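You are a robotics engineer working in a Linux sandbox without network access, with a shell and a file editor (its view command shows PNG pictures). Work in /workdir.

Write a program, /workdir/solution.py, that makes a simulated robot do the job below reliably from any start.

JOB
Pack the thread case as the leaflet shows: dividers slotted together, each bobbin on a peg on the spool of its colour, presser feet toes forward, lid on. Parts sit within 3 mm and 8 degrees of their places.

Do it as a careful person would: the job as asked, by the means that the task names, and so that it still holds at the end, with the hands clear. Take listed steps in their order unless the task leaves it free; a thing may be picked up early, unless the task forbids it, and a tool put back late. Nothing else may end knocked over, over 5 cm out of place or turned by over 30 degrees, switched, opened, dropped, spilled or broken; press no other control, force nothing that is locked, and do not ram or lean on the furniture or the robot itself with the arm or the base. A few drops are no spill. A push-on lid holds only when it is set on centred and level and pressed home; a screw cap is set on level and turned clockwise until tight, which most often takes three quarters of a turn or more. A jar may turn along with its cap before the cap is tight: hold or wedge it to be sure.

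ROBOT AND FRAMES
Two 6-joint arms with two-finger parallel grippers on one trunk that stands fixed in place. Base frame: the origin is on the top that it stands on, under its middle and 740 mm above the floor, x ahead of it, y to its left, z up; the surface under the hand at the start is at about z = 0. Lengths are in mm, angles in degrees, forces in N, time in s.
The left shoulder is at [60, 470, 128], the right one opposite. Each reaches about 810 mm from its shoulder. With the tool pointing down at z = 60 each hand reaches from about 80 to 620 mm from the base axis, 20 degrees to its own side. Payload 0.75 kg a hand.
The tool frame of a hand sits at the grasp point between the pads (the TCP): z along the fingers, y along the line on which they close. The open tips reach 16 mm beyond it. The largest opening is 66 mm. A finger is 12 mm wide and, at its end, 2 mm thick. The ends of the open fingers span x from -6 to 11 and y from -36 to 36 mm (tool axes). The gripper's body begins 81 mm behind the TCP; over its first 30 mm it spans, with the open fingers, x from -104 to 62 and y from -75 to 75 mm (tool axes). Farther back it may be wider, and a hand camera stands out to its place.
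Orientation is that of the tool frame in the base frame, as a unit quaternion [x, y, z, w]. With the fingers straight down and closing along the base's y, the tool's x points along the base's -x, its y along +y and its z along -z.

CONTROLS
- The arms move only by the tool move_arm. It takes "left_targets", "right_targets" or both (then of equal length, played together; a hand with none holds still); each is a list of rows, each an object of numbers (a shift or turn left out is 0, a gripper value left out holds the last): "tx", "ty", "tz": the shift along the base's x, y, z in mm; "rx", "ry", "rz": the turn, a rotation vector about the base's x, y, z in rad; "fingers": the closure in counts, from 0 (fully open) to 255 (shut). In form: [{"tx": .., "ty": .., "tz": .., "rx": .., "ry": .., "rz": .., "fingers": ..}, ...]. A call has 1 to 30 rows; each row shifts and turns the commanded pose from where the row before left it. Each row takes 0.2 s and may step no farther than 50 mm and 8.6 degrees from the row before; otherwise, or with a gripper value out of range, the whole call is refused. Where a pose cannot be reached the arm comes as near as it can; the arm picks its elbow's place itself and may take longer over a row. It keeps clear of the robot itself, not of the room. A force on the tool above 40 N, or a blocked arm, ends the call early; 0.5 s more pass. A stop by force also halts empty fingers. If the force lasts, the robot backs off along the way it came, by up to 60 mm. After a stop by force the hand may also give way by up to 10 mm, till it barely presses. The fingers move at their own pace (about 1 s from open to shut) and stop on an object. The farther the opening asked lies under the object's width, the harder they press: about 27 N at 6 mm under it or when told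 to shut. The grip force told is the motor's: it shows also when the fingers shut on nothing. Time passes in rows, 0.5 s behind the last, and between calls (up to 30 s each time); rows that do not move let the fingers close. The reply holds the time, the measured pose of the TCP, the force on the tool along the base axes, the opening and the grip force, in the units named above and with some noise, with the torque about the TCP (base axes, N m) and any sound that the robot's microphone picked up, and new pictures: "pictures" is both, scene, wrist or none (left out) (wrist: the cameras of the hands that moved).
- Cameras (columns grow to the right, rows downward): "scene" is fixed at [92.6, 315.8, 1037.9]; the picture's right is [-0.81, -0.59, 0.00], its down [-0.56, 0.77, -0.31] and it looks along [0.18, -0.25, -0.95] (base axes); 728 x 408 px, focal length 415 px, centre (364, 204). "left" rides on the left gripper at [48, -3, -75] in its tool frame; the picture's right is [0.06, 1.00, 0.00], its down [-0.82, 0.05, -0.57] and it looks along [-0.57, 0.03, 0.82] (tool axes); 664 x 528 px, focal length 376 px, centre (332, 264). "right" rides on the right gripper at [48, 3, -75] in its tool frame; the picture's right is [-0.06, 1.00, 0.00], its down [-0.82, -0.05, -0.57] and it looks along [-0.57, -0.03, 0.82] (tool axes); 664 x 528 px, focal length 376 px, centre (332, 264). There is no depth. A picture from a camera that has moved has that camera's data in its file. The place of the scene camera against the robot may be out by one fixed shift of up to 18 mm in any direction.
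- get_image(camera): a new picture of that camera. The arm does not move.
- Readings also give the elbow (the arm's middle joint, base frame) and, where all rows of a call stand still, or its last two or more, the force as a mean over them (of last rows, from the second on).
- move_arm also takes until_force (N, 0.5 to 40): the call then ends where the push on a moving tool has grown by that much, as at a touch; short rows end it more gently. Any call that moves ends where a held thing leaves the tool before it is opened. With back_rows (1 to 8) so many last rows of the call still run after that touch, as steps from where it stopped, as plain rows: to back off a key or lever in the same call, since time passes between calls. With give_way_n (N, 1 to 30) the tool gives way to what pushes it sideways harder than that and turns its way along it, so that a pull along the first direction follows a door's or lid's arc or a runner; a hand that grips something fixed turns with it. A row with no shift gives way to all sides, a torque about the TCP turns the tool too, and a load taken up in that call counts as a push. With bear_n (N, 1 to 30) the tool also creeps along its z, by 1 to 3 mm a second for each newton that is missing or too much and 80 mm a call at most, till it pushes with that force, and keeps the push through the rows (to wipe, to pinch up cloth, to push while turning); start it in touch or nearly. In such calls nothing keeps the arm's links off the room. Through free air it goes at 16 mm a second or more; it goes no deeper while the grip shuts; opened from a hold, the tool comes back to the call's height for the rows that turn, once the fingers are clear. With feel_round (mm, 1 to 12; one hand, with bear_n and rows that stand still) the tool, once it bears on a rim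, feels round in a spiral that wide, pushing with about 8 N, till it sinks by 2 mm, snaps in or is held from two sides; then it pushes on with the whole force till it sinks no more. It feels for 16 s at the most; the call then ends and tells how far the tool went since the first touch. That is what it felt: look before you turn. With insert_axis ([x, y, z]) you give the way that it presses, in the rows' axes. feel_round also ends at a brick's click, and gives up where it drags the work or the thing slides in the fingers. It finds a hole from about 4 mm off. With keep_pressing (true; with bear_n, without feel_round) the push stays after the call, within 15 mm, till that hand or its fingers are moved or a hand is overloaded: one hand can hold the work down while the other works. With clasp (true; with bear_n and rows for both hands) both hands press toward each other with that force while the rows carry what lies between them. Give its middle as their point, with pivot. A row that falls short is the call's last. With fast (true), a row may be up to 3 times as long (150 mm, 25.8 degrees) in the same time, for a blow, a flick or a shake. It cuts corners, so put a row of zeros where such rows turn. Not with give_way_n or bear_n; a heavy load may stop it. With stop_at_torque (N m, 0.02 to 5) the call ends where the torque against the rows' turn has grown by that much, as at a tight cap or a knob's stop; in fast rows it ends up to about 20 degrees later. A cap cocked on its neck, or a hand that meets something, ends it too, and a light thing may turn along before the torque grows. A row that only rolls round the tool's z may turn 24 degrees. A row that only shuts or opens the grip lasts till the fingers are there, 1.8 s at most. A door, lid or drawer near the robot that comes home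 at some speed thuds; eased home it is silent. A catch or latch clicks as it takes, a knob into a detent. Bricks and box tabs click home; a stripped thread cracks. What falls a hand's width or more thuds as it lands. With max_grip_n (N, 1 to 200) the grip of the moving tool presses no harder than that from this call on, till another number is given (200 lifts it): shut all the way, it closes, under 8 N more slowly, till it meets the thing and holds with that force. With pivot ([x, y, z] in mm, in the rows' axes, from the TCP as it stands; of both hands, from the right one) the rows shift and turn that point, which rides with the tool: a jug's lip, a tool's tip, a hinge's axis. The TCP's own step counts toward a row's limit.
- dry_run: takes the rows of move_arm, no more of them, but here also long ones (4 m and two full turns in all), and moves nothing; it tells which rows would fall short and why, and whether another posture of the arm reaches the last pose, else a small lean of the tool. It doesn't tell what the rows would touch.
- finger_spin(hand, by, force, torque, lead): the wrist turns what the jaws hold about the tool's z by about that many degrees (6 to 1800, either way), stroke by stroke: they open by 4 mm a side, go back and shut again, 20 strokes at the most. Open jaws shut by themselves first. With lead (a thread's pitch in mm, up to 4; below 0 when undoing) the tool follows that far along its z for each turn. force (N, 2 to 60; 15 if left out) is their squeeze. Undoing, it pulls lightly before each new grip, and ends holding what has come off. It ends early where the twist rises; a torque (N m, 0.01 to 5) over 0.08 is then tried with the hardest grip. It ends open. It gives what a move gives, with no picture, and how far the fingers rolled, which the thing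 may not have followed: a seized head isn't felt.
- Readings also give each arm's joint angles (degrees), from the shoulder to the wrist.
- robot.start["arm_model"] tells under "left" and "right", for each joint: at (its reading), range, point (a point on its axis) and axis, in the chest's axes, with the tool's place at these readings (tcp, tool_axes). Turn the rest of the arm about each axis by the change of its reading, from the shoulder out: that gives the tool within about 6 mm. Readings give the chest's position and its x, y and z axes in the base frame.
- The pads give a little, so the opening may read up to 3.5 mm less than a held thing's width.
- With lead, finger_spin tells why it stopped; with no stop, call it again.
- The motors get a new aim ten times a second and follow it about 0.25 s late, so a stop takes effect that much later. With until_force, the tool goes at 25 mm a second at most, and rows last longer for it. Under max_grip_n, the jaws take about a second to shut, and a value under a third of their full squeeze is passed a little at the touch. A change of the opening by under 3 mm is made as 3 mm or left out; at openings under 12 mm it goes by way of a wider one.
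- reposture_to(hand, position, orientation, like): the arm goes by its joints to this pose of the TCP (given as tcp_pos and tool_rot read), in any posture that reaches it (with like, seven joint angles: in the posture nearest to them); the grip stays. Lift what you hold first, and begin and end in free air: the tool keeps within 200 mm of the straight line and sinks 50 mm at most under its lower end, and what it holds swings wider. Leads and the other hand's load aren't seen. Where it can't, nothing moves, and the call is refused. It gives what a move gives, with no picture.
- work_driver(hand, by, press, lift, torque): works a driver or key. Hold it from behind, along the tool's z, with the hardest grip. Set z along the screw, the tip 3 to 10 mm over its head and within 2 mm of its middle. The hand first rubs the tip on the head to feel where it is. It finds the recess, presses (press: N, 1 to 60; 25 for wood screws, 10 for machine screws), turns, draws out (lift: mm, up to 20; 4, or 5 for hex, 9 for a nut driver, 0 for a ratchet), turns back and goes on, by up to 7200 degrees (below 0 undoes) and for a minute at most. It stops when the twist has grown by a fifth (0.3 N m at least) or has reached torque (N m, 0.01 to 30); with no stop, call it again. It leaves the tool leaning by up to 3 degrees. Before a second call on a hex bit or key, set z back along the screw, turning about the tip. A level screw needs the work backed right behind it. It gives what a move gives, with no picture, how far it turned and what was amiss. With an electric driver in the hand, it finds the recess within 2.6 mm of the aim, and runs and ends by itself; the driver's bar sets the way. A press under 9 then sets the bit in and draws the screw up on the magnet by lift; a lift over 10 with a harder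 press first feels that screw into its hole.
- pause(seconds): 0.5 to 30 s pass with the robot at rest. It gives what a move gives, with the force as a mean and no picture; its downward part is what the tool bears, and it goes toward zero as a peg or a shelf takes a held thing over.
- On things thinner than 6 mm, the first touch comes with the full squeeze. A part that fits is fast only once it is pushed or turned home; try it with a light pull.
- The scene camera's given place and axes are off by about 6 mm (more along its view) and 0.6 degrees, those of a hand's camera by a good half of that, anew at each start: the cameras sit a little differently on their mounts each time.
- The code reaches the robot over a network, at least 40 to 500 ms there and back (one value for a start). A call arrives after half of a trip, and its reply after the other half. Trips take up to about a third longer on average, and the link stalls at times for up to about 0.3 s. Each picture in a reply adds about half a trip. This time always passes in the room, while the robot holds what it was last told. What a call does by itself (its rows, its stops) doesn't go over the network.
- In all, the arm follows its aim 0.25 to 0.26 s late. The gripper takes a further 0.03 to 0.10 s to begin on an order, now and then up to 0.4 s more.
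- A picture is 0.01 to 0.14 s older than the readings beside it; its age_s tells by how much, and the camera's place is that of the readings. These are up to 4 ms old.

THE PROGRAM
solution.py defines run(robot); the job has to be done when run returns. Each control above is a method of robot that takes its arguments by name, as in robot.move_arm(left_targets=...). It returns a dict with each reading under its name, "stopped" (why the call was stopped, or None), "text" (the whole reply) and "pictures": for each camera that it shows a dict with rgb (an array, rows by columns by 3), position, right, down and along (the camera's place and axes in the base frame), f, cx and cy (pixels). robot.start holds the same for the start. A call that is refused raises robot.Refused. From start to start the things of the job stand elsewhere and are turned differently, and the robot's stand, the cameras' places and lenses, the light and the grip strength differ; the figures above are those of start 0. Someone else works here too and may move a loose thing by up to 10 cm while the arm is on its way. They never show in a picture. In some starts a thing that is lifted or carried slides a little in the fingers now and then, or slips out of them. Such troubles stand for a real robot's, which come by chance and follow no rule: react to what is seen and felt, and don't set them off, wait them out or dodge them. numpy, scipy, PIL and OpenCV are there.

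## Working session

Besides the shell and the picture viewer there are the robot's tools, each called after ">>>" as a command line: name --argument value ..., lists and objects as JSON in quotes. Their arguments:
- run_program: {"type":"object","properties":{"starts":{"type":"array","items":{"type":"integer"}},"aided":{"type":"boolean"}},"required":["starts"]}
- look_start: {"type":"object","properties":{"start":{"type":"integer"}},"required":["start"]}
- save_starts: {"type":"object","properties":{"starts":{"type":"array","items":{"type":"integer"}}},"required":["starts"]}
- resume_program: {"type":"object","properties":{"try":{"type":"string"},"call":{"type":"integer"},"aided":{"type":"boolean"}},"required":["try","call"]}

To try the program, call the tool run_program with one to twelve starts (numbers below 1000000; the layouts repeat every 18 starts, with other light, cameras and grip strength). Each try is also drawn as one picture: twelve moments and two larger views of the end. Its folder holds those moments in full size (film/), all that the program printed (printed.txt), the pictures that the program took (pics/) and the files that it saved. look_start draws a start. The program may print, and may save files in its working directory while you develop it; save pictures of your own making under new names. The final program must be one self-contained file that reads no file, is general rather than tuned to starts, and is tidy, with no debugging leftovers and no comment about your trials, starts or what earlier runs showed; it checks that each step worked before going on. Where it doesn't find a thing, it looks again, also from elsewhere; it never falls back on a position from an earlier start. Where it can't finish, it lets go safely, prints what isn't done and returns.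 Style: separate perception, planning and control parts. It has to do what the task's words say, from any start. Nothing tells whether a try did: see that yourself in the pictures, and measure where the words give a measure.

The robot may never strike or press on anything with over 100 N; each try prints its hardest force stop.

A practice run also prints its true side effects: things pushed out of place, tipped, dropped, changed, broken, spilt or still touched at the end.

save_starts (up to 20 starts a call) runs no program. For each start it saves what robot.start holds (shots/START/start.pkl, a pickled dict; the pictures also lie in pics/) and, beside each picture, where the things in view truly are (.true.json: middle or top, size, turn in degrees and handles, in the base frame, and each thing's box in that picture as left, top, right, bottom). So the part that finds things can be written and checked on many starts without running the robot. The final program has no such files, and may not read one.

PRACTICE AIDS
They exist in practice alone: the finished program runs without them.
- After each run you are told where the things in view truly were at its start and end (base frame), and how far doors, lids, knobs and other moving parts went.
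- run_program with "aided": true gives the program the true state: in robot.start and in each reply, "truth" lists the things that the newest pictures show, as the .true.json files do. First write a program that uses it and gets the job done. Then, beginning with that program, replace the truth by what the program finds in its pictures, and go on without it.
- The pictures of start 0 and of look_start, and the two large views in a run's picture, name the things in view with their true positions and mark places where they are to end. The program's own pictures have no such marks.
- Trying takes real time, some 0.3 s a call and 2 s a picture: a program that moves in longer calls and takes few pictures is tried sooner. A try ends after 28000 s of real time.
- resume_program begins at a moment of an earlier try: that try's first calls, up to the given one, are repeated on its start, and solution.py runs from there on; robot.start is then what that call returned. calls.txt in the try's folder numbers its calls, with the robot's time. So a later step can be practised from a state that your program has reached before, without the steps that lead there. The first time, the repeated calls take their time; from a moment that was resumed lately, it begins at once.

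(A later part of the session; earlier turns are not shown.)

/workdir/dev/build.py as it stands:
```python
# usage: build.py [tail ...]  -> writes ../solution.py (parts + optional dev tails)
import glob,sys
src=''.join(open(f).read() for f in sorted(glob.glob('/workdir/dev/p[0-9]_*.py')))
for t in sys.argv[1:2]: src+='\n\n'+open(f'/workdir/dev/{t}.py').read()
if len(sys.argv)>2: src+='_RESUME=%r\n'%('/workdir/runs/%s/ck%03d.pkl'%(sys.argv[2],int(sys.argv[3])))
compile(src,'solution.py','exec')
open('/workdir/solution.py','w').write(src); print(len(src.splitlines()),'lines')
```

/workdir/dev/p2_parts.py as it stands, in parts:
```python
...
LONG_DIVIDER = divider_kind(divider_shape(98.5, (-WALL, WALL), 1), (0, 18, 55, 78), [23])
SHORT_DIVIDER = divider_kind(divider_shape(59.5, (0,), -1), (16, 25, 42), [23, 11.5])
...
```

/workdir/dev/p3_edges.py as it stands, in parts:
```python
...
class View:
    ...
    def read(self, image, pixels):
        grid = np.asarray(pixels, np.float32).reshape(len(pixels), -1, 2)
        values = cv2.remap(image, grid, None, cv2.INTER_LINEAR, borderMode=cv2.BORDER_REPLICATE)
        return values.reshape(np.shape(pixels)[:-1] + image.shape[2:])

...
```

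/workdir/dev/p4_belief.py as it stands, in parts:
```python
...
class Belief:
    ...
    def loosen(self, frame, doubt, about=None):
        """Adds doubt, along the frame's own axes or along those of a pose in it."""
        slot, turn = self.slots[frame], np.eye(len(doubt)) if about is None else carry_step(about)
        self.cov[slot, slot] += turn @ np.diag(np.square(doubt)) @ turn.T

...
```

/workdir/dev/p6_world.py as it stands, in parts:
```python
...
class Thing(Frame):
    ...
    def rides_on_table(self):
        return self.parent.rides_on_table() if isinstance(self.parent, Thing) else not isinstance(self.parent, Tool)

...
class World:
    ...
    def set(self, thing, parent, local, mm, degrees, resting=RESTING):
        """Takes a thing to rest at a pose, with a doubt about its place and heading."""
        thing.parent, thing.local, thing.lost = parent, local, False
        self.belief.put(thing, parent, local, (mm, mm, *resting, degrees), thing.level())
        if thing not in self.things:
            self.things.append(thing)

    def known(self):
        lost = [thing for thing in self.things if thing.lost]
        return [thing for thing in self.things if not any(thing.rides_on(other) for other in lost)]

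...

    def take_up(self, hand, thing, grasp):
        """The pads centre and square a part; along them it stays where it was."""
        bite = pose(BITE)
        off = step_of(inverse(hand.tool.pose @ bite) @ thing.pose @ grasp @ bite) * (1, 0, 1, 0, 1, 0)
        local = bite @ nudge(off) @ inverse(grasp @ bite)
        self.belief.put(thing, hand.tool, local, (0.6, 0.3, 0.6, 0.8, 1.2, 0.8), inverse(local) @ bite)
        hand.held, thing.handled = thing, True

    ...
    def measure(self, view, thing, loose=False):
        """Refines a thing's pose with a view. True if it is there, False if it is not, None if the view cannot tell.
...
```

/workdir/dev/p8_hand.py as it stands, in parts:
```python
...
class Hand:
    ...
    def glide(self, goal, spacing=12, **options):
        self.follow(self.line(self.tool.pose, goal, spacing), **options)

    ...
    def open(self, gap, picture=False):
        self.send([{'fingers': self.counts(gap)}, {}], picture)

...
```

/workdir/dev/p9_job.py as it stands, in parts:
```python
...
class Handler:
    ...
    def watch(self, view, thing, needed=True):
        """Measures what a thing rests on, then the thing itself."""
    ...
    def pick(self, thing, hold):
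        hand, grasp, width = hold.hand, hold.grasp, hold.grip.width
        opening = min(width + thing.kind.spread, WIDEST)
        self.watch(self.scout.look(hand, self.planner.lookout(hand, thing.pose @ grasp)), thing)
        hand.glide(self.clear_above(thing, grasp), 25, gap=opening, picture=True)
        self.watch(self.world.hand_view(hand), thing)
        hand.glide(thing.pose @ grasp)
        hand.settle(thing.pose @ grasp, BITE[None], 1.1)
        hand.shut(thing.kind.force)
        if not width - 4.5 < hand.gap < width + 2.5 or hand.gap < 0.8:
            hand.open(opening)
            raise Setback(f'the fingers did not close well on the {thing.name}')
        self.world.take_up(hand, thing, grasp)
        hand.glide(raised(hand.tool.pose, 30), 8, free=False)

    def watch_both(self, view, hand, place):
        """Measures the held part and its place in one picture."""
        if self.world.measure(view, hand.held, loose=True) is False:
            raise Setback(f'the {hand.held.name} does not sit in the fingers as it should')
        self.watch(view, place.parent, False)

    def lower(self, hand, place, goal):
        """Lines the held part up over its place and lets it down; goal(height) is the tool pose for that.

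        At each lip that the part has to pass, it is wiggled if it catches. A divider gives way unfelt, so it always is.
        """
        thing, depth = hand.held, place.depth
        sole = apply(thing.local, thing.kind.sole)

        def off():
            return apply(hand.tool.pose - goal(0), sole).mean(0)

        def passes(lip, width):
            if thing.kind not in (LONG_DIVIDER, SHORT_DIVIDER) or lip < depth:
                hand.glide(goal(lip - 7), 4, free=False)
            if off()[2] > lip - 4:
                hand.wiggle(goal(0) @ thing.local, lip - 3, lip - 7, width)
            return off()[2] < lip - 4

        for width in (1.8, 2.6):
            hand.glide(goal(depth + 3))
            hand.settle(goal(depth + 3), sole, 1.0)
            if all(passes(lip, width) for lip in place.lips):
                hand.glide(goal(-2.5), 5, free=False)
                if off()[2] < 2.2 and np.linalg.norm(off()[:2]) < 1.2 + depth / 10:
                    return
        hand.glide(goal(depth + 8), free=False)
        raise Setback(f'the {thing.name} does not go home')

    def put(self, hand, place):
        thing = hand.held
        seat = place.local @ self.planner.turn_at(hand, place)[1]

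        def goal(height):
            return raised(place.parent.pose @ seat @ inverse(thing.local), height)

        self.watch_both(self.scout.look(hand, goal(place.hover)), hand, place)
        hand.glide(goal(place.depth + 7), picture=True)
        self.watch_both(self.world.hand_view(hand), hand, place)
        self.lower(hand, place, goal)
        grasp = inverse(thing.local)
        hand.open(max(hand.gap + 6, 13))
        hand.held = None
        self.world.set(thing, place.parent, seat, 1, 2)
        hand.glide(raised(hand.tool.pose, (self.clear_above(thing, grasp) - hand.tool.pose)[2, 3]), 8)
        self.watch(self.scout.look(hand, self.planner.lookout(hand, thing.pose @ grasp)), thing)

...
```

View /workdir/v/a.png

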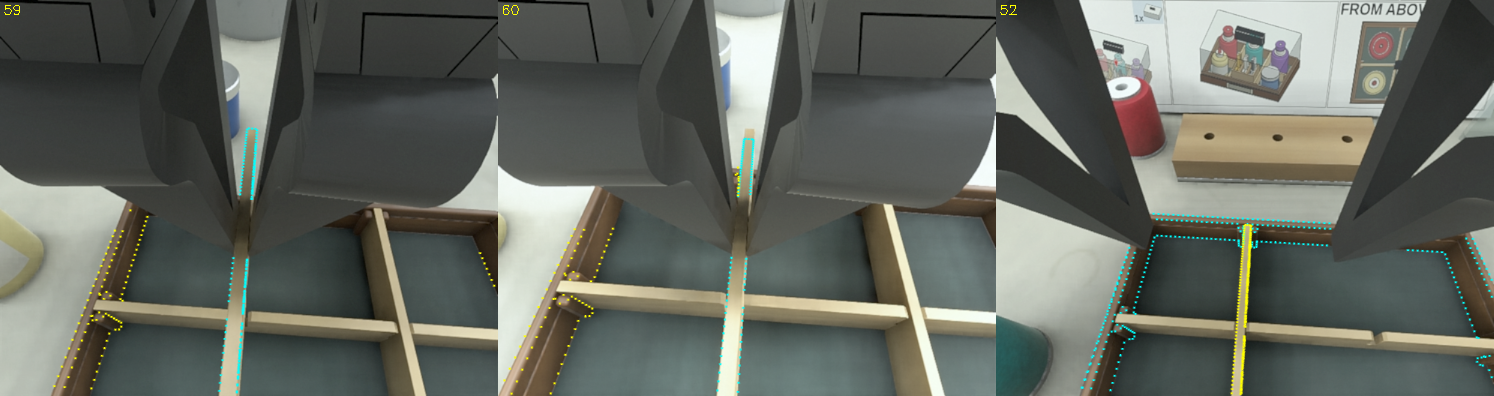

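```bash
cd /workdir/dev; python - <<'E'
s=open('p9_job.py').read()
s=s.replace('''        self.watch(view, place.parent, False)

''','''        self.watch(view, place.parent, False)
        for landmark in self.world.known():
            if landmark.handled and landmark.kind in (LONG_DIVIDER, SHORT_DIVIDER) and landmark.rides_on_table():
                self.world.belief.loosen(landmark, (0.2, 0.2, 0, 0.4, 0, 0.1))
                self.world.measure(view, landmark)

''')
s=s.replace('''        self.world.set(thing, place.parent, seat, 1, 2)
''','''        self.world.set(thing, place.parent, seat, 1, 2)
        self.world.jostled(place.parent)
''')
s=s.replace('''        self.world.take_up(hand, thing, grasp)
''','''        self.world.jostled(thing.parent)
        self.world.take_up(hand, thing, grasp)
''')
s=s.replace('''        hand.glide(goal(depth + 8), free=False)
''','''        hand.glide(goal(depth + 8), free=False)
        self.world.jostled(place.parent)
        self.world.jostled(thing)
''')
open('p9_job.py','w').write(s)
s=open('p6_world.py').read()
s=s.replace('''    def take_up(''','''    def jostled(self, thing):
        """A thing that was touched may have given way a little, and so may what it rests on."""
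        if isinstance(thing, Thing):
            slack, about = thing.slack()
            self.belief.loosen(thing, (0.8, 0.8, 0, 0, 0, 0.5) if thing.rides_on_table() else np.divide(slack, 4), about)
            self.jostled(thing.parent)

    def take_up(''')
open('p6_world.py','w').write(s)
E
python build.py x_rec
```

```text
2060 lines
```

>>> run_program --starts '[37,38,40,42]' --aided true

```text
start 37: the program ran to its end; ended at 312 s after 54 calls; force stops 0; side effects: none; picture: runs/015_start37/film.png
truly, at the start (base frame, mm): thread case middle [210.0, -29.0, 15.0], turned 2.0 degrees; long divider middle [518.0, 230.0, 22.0], turned -90.0 degrees; short divider middle [438.0, 230.0, 22.0], turned -90.0 degrees; short divider middle [478.0, 230.0, 22.0], turned -90.0 degrees; red spool middle [432.0, 358.0, 29.0], turned -45.0 degrees; bobbin peg middle [380.0, 136.0, 19.0], turned -13.0 degrees; red bobbin middle [150.0, 103.0, 30.0], turned -100.0 degrees; teal spool middle [419.0, 57.0, 29.0], turned 124.0 degrees; bobbin peg middle [275.0, -253.0, 19.0], turned 5.0 degrees; teal bobbin middle [170.0, 218.0, 30.0], turned -100.0 degrees; purple spool middle [325.0, 194.0, 29.0], turned 161.0 degrees; bobbin peg middle [498.0, 103.0, 19.0], turned -11.0 degrees; purple bobbin middle [160.0, 160.0, 30.0], turned -100.0 degrees; foot block middle [341.0, -227.0, 19.0], turned 176.0 degrees; gold presser foot middle [199.0, -253.0, 19.0], turned 107.0 degrees; white presser foot middle [299.0, -351.0, 19.0], turned 162.0 degrees
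truly, at the end (base frame, mm): thread case middle [210.0, -29.0, 15.0], turned 2.0 degrees; long divider middle [518.0, 230.0, 22.0], turned -90.0 degrees; short divider middle [438.0, 230.0, 22.0], turned -90.0 degrees; short divider middle [478.0, 230.0, 22.0], turned -90.0 degrees; red spool middle [432.0, 358.0, 29.0], turned -45.0 degrees; bobbin peg middle [380.0, 136.0, 19.0], turned -13.0 degrees; red bobbin middle [150.0, 103.0, 30.0], turned -100.0 degrees; teal spool middle [419.0, 57.0, 29.0], turned 124.0 degrees; bobbin peg middle [275.0, -253.0, 19.0], turned 5.0 degrees; teal bobbin middle [170.0, 218.0, 30.0], turned -100.0 degrees; purple spool middle [325.0, 194.0, 29.0], turned 161.0 degrees; bobbin peg middle [498.0, 103.0, 19.0], turned -11.0 degrees; purple bobbin middle [160.0, 160.0, 30.0], turned -100.0 degrees; foot block middle [341.0, -227.0, 19.0], turned 176.0 degrees; gold presser foot middle [199.0, -253.0, 19.0], turned 107.0 degrees; white presser foot middle [299.0, -351.0, 19.0], turned 162.0 degrees
54 le "solution.py", line 2057, in run | JOB.run() | File "solution.py", line 1962, in run | self.survey() | File "solution.py", line 1897, in survey | scout.locate(thing, views) | File "solution.py", line 1730, in locate | raise Setback(f'the {thing.name} is not to be found') | <run_path>.Setback: the white foot is not to be found
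54 pics 45 cpu 209 real 567

start 38: the program ran to its end; ended at 175 s after 42 calls; force stops 0; side effects: none; picture: runs/015_start38/film.png
truly, at the start (base frame, mm): thread case middle [290.0, -8.0, 15.0], turned -93.0 degrees; long divider middle [423.0, 295.0, 22.0], turned -105.0 degrees; short divider middle [346.0, 316.0, 22.0], turned -105.0 degrees; short divider middle [384.0, 306.0, 22.0], turned -105.0 degrees; red spool middle [359.0, 161.0, 29.0], turned -87.0 degrees; bobbin peg middle [434.0, -113.0, 19.0], turned -127.0 degrees; red bobbin middle [267.0, 207.0, 30.0], turned -84.0 degrees; teal spool middle [220.0, 409.0, 29.0], turned -134.0 degrees; bobbin peg middle [404.0, -26.0, 19.0], turned 154.0 degrees; teal bobbin middle [254.0, 322.0, 30.0], turned -84.0 degrees; purple spool middle [170.0, 101.0, 29.0], turned 105.0 degrees; bobbin peg middle [282.0, 143.0, 19.0], turned -136.0 degrees; purple bobbin middle [261.0, 264.0, 30.0], turned -84.0 degrees; foot block middle [260.0, -347.0, 19.0], turned 163.0 degrees; gold presser foot middle [141.0, -230.0, 19.0], turned 15.0 degrees; white presser foot middle [349.0, -407.0, 19.0], turned 180.0 degrees
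truly, at the end (base frame, mm): thread case middle [290.0, -8.0, 15.0], turned -93.0 degrees; long divider middle [423.0, 295.0, 22.0], turned -105.0 degrees; short divider middle [346.0, 316.0, 22.0], turned -105.0 degrees; short divider middle [384.0, 306.0, 22.0], turned -105.0 degrees; red spool middle [359.0, 161.0, 29.0], turned -87.0 degrees; bobbin peg middle [434.0, -113.0, 19.0], turned -127.0 degrees; red bobbin middle [267.0, 207.0, 30.0], turned -84.0 degrees; teal spool middle [220.0, 409.0, 29.0], turned -134.0 degrees; bobbin peg middle [404.0, -26.0, 19.0], turned 154.0 degrees; teal bobbin middle [254.0, 322.0, 30.0], turned -84.0 degrees; purple spool middle [170.0, 101.0, 29.0], turned 105.0 degrees; bobbin peg middle [282.0, 143.0, 19.0], turned -136.0 degrees; purple bobbin middle [261.0, 264.0, 30.0], turned -84.0 degrees; foot block middle [260.0, -347.0, 19.0], turned 163.0 degrees; gold presser foot middle [141.0, -230.0, 19.0], turned 15.0 degrees; white presser foot middle [349.0, -407.0, 19.0], turned 180.0 degrees
42  File "solution.py", line 2057, in run | JOB.run() | File "solution.py", line 1962, in run | self.survey() | File "solution.py", line 1897, in survey | scout.locate(thing, views) | File "solution.py", line 1730, in locate | raise Setback(f'the {thing.name} is not to be found') | <run_path>.Setback: the pin tin is not to be found
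42 pics 34 cpu 85 real 310

start 40: the program ran to its end; ended at 429 s after 157 calls; force stops 0; side effects: case peg1 is still touched; picture: runs/015_start40/film.png
truly, at the start (base frame, mm): thread case middle [240.0, -12.0, 15.0], turned -8.0 degrees; long divider middle [446.0, 199.0, 22.0], turned -97.0 degrees; short divider middle [366.0, 209.0, 22.0], turned -97.0 degrees; short divider middle [406.0, 204.0, 22.0], turned -97.0 degrees; red spool middle [191.0, 368.0, 29.0], turned 121.0 degrees; bobbin peg middle [344.0, -202.0, 19.0], turned -120.0 degrees; red bobbin middle [257.0, 161.0, 30.0], turned -101.0 degrees; teal spool middle [347.0, -141.0, 29.0], turned 11.0 degrees; bobbin peg middle [401.0, -4.0, 19.0], turned 40.0 degrees; teal bobbin middle [279.0, 275.0, 30.0], turned -101.0 degrees; purple spool middle [184.0, 164.0, 29.0], turned -175.0 degrees; bobbin peg middle [169.0, -144.0, 19.0], turned -151.0 degrees; purple bobbin middle [268.0, 218.0, 30.0], turned -101.0 degrees; foot block middle [257.0, -287.0, 19.0], turned -76.0 degrees; gold presser foot middle [393.0, -85.0, 19.0], turned -126.0 degrees; white presser foot middle [83.0, -169.0, 19.0], turned -147.0 degrees
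truly, at the end (base frame, mm): thread case middle [241.0, -15.0, 15.0], turned -8.0 degrees; long divider middle [242.0, -15.0, 18.0], turned 172.0 degrees; short divider middle [275.0, -20.0, 18.0], turned 82.0 degrees; short divider middle [208.0, -10.0, 18.0], turned 82.0 degrees; red spool middle [180.0, 25.0, 35.0], turned 83.0 degrees; bobbin peg middle [344.0, -202.0, 19.0], turned -120.0 degrees; red bobbin middle [257.0, 161.0, 30.0], turned -101.0 degrees; teal spool middle [247.0, 16.0, 35.0], turned 33.0 degrees; bobbin peg middle [181.0, 25.0, 128.0], turned 2.0 degrees; teal bobbin middle [279.0, 275.0, 30.0], turned -101.0 degrees; purple spool middle [313.0, 6.0, 35.0], turned -170.0 degrees; purple bobbin middle [268.0, 218.0, 30.0], turned -101.0 degrees; foot block middle [257.0, -287.0, 19.0], turned -76.0 degrees; gold presser foot middle [393.0, -85.0, 19.0], turned -126.0 degrees; white presser foot middle [83.0, -169.0, 19.0], turned -147.0 degrees; black presser foot middle [262.0, -169.0, 19.0], turned -172.0 degrees
131 the peg does not sit in the fingers as it should
135 the peg does not sit in the fingers as it should
139 the peg does not sit in the fingers as it should
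143 the peg does not sit in the fingers as it should
147 the peg does not sit in the fingers as it should
151 the peg does not sit in the fingers as it should
155 the peg does not sit in the fingers as it should
157 "solution.py", line 1959, in pack | self.bring(things.pop(hardest), places.pop(costs[hardest].argmin())) | File "solution.py", line 2001, in g | r=f(self,*a,**k) | File "solution.py", line 1948, in bring | raise Setback(f'the {thing.name} could not be put in its place') | <run_path>.Setback: the peg could not be put in its place
157 pics 75 cpu 109 real 702

start 42: the program ran to its end; ended at 854 s after 287 calls; force stops 0; side effects: none; picture: runs/015_start42/film.png
truly, at the start (base frame, mm): thread case middle [330.0, -3.0, 15.0], turned -89.0 degrees; long divider middle [484.0, 234.0, 22.0], turned -103.0 degrees; short divider middle [406.0, 252.0, 22.0], turned -103.0 degrees; short divider middle [445.0, 243.0, 22.0], turned -103.0 degrees; red spool middle [634.0, 256.0, 29.0], turned -45.0 degrees; bobbin peg middle [521.0, 99.0, 19.0], turned -124.0 degrees; red bobbin middle [276.0, 195.0, 30.0], turned -78.0 degrees; teal spool middle [45.0, 197.0, 29.0], turned -89.0 degrees; bobbin peg middle [181.0, 38.0, 19.0], turned -58.0 degrees; teal bobbin middle [252.0, 309.0, 30.0], turned -78.0 degrees; purple spool middle [103.0, 26.0, 29.0], turned 146.0 degrees; bobbin peg middle [318.0, -280.0, 19.0], turned 117.0 degrees; purple bobbin middle [264.0, 252.0, 30.0], turned -78.0 degrees; foot block middle [389.0, -236.0, 19.0], turned -90.0 degrees; gold presser foot middle [213.0, -111.0, 19.0], turned 114.0 degrees; white presser foot middle [147.0, -48.0, 19.0], turned -62.0 degrees
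truly, at the end (base frame, mm): thread case middle [331.0, -1.0, 15.0], turned -88.0 degrees; long divider middle [331.0, -1.0, 18.0], turned 92.0 degrees; short divider middle [330.0, 32.0, 18.0], turned 2.0 degrees; short divider middle [332.0, -36.0, 18.0], turned 2.0 degrees; red spool middle [361.0, 66.0, 35.0], turned -73.0 degrees; bobbin peg middle [362.0, -1.0, 67.0], turned -137.0 degrees; red bobbin middle [276.0, 195.0, 30.0], turned -78.0 degrees; teal spool middle [362.0, 0.0, 35.0], turned 60.0 degrees; bobbin peg middle [181.0, 38.0, 19.0], turned -58.0 degrees; teal bobbin middle [252.0, 309.0, 30.0], turned -78.0 degrees; purple spool middle [363.0, -67.0, 35.0], turned 118.0 degrees; bobbin peg middle [318.0, -280.0, 19.0], turned 117.0 degrees; purple bobbin middle [264.0, 252.0, 30.0], turned -78.0 degrees; foot block middle [389.0, -236.0, 19.0], turned -90.0 degrees; gold presser foot middle [213.0, -111.0, 19.0], turned 114.0 degrees; white presser foot middle [147.0, -48.0, 19.0], turned -62.0 degrees
41 the long divider does not go home
54 the long divider does not go home
68 the long divider does not go home
180 the peg is not where it was
205 the peg is not to be found
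231 the peg is not to be found
234 the peg is not where it was
259 the peg is not to be found
283 the peg is not to be found
286 the peg is not where it was
287 "solution.py", line 1959, in pack | self.bring(things.pop(hardest), places.pop(costs[hardest].argmin())) | File "solution.py", line 2001, in g | r=f(self,*a,**k) | File "solution.py", line 1948, in bring | raise Setback(f'the {thing.name} could not be put in its place') | <run_path>.Setback: the peg could not be put in its place
287 pics 143 cpu 263 real 1391
```

```bash
cd /workdir/runs; grep "find white" 015_start37/log.txt | head -4; grep "find pin" 015_start38/log.txt | head -4; grep BRING 015_start40/log.txt;  sed -n '/BRING peg/,$p' 015_start40/log.txt | head -12;  sed -n '/BRING peg/,$p' 015_start42/log.txt | head -26; sed -n '/BRING long/,/^54 /p' 015_start42/log.txt | head -30
```

```text
20 find white foot 15 0.70 [(0.7, 619, -252, 119), (0.66, 308, -351, 0), (0.35, 584, -578, 119)]
22 find white foot 1 0.00 []
22 find white foot 15 0.68 [(0.68, 308, -351, 0), (0.56, 672, -256, 119), (0.39, 580, -603, 0)]
23 find white foot 1 0.00 [(0.45, 309, -350, 0)]
20 find pin tin 15 0.71 [(0.71, 263, -243, 0)]
21 find pin tin 1 0.00 [(0.47, 264, -240, 0)]
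21 find pin tin 15 0.00 []
23 find pin tin 16 0.00 []
37 BRING long divider clock 146.0 cpu 69 real 256
51 BRING short divider clock 181.3 cpu 74 real 316
66 BRING short divider clock 223.0 cpu 79 real 375
82 BRING red spool clock 269.5 cpu 84 real 451
95 BRING teal spool clock 296.2 cpu 89 real 494
109 BRING purple spool clock 327.4 cpu 93 real 538
122 BRING peg clock 357.4 cpu 98 real 585
122 BRING peg clock 357.4 cpu 98 real 585
122 PICK peg right cost 1.7 [391.9 -3.7 1.2] grip [0.0 0.0 24.0] 1 lean 7 to red spool
124    m peg True 0.56 0.18 w40 [0.7 -1.1 -1.4 -0.2 -0.0 -0.1]
125    m peg True 0.50 0.11 w40 [0.2 0.5 -0.2 0.2 -0.1 -0.1]
126    settle 0 [0.1 -0.8 0.9]
128    g miss [-0.3 -1.5 -1.4] F [-0.7 0.7 -6.1]
128  picked gap 19.8 [0.0 2.2 2.4 0.2 -0.0 0.0]
130    m peg True 0.38 0.07 w31 [-0.1 0.3 0.6 -0.2 0.2 -0.0]
130    m case True 0.43 0.61 w3 [-0.9 2.6 0.8 0.3 -0.0 0.0]
130    m red spool True 0.32 0.65 w25 [0.2 0.1 1.1 -0.0 0.5 -0.0]
130    true-est [-0.1 0.1 1.7]
131    m peg False 0.35 -0.08 w31 
159 BRING peg clock 391.8 cpu 79 real 687
159 PICK peg left cost 1.8 [524.9 101.2 -0.5] grip [0.0 0.0 24.0] 1 lean 7 to teal spool
161    m peg True 0.58 0.58 w40 [0.3 0.2 -2.7 0.3 0.3 0.1]
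162    m peg True 0.50 0.55 w40 [-0.0 -0.1 1.5 -0.1 0.0 0.1]
165    settle 2 [0.2 0.6 1.2]
167    g miss [-0.5 0.3 0.0] F [-1.4 1.4 -5.3]
167  picked gap 19.6 [0.1 -0.3 -1.3 -0.4 -0.1 0.0]
168    m peg True 0.46 0.06 w32 [0.1 -0.2 0.8 0.2 0.0 0.0]
168    m case True 0.47 0.47 w3 [0.1 -0.2 0.9 -0.0 -0.1 -0.1]
168    m teal spool True 0.32 0.60 w20 [-0.2 0.3 0.4 0.1 0.1 -0.0]
168    true-est [-0.0 -0.7 1.3]
169    m peg True 0.45 -0.03 w32 [0.1 0.0 0.2 0.2 -0.2 0.0]
169    m case True 0.40 0.52 w3 [0.1 0.2 -0.4 -0.1 0.0 0.1]
169    m teal spool True 0.38 0.57 w17 [-0.0 0.2 0.5 0.0 0.0 -0.0]
169    true-est [0.4 -1.5 1.5]
173    settle 3 [0.0 0.9 0.1] [0.0 0.9 0.1]
174    g miss [-0.5 -0.3 0.4] F [2.1 -3.9 3.7]
175    g miss [0.2 -0.6 2.4] F [1.0 -2.6 4.7]
178    m case True 0.48 0.47 w5 [0.4 -0.0 0.4 0.0 -0.1 -0.0]
178    m teal spool True 0.30 0.48 w20 SHIFT 0.27>0.30 v0.45 [0.6 -1.1 1.8 -1.0 -0.6 0.0]
178    m peg True 0.54 0.54 w40 [0.0 0.1 0.0 -0.0 -0.0 0.0]
178  put off [-0.0 -0.1 0.0 0.0 0.0]
178 BRING peg clock 426.9 cpu 84 real 740
178 PICK peg right cost 0.8 [323.1 -279.7 -2.0] grip [0.0 0.0 24.0] 1 lean 0 to purple spool
180    m peg False 0.46 -0.29 w40 
180 !! the peg is not where it was
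20 BRING long divider clock 58.1 cpu 43 real 149
20 PICK long divider left cost 0.1 [487.8 235.7 9.6] grip [0.0 0.0 14.0] 1 lean 7 to case
22    m rack True 0.37 0.70 w8 [-0.4 0.5 0.5 -0.0 0.0 -0.1]
22    m long divider True 0.51 0.82 w8 [-0.1 -0.2 0.3 0.1 -0.1 -0.0]
23    m rack True 0.30 0.49 w5 [-0.0 -0.3 -0.5 0.0 0.1 -0.1]
23    m long divider True 0.54 0.62 w10 [-0.0 0.0 0.3 0.0 -0.0 0.1]
27    settle 3 [0.0 0.3 -0.4]
29    g miss [-0.6 1.1 -2.0] F [-0.3 0.3 -6.2]
29  picked gap 3.1 [-0.6 0.0 0.2 0.0 -0.1 0.0]
30    m long divider True 0.58 0.30 w6 [-0.2 -0.0 0.3 0.0 0.1 0.2]
30    m case True 0.53 0.69 w3 far0.97 [0.2 -0.9 -1.2 -0.0 0.0 0.0]
30    true-est [0.3 -1.9 -2.7]
31    m long divider True 0.65 0.32 w6 [-0.0 -0.0 0.1 -0.0 0.0 -0.0]
31    m case True 0.58 0.60 w4 far0.75 [-0.3 0.0 -0.3 0.0 -0.0 -0.0]
31    true-est [0.3 -2.5 -2.7]
35    settle 3 [0.4 -1.3 0.6] [0.5 -1.3 0.8]
36    wiggle miss [0.3 -0.7 0.8] F [2.4 -4.9 1.5]
37    g miss [0.7 -1.3 15.3] F [-0.3 -0.5 18.8]
38    settle 0 [0.1 -0.1 0.1] [-0.1 -0.1 0.0]
39    wiggle miss [0.6 0.0 -0.6] F [6.1 -8.3 -0.7]
40    g miss [1.1 -0.4 14.7] F [-0.2 1.6 19.6]
41    g miss [0.1 0.7 -2.2] F [-1.3 2.5 -4.9]
41 !! the long divider does not go home
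43    g miss [-0.5 0.6 -1.5] F [-2.1 1.8 -4.8]
44    m long divider True 0.56 0.23 w10 SHIFT 0.50>0.56 v0.63 [1.3 0.0 0.4 0.1 -5.9 0.0]
44    m case True 0.55 0.63 w4 far0.98 [-0.2 -0.1 -0.6 -0.0 0.1 0.1]
44    true-est [0.1 -1.7 -2.2]
45    m long divider True 0.56 0.27 w10 [-0.0 -0.0 0.0 -0.0 -0.0 -0.0]
45    m case True 0.55 0.60 w3 far0.94 [0.1 0.0 0.0 0.0 -0.1 -0.0]
45    true-est [0.3 -1.7 -2.1]
```

```bash
cd /workdir && ls && ls dev && wc -l dev/p*.py && mkdir -p bak/b && cp dev/*.py bak/b/
```

```text
bak
dev
pics
runs
shots
solution.py
start0
v
__pycache__
build.py
core.py
dimfit.py
fing.pkl
fing.py
kfit.py
kin.py
mont.py
p0_geom.py
p1_arm.py
p2_parts.py
p3_edges.py
p4_belief.py
p5_search.py
p6_world.py
p7_plan.py
p8_hand.py
p9_job.py
par.sh
plot.py
replay.py
rp.py
sfm.py
sfm0.pkl
sfm4.pkl
shapes0.py
show.py
t1.py
t10.py
t11.py
t12.py
t13.py
t14.py
t15.py
t16.py
t17.py
t18.py
t19.py
t2.py
t20.py
t3.py
t4.py
t5.py
t6.py
t7.py
t8.py
t9.py
x_fine.py
x_push.py
x_rec.py
x_survey.py
xlib.py
   174 dev/p0_geom.py
    74 dev/p1_arm.py
   166 dev/p2_parts.py
   217 dev/p3_edges.py
   151 dev/p4_belief.py
   209 dev/p5_search.py
   302 dev/p6_world.py
   219 dev/p7_plan.py
   135 dev/p8_hand.py
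   322 dev/p9_job.py
    15 dev/plot.py
  1984 total
```

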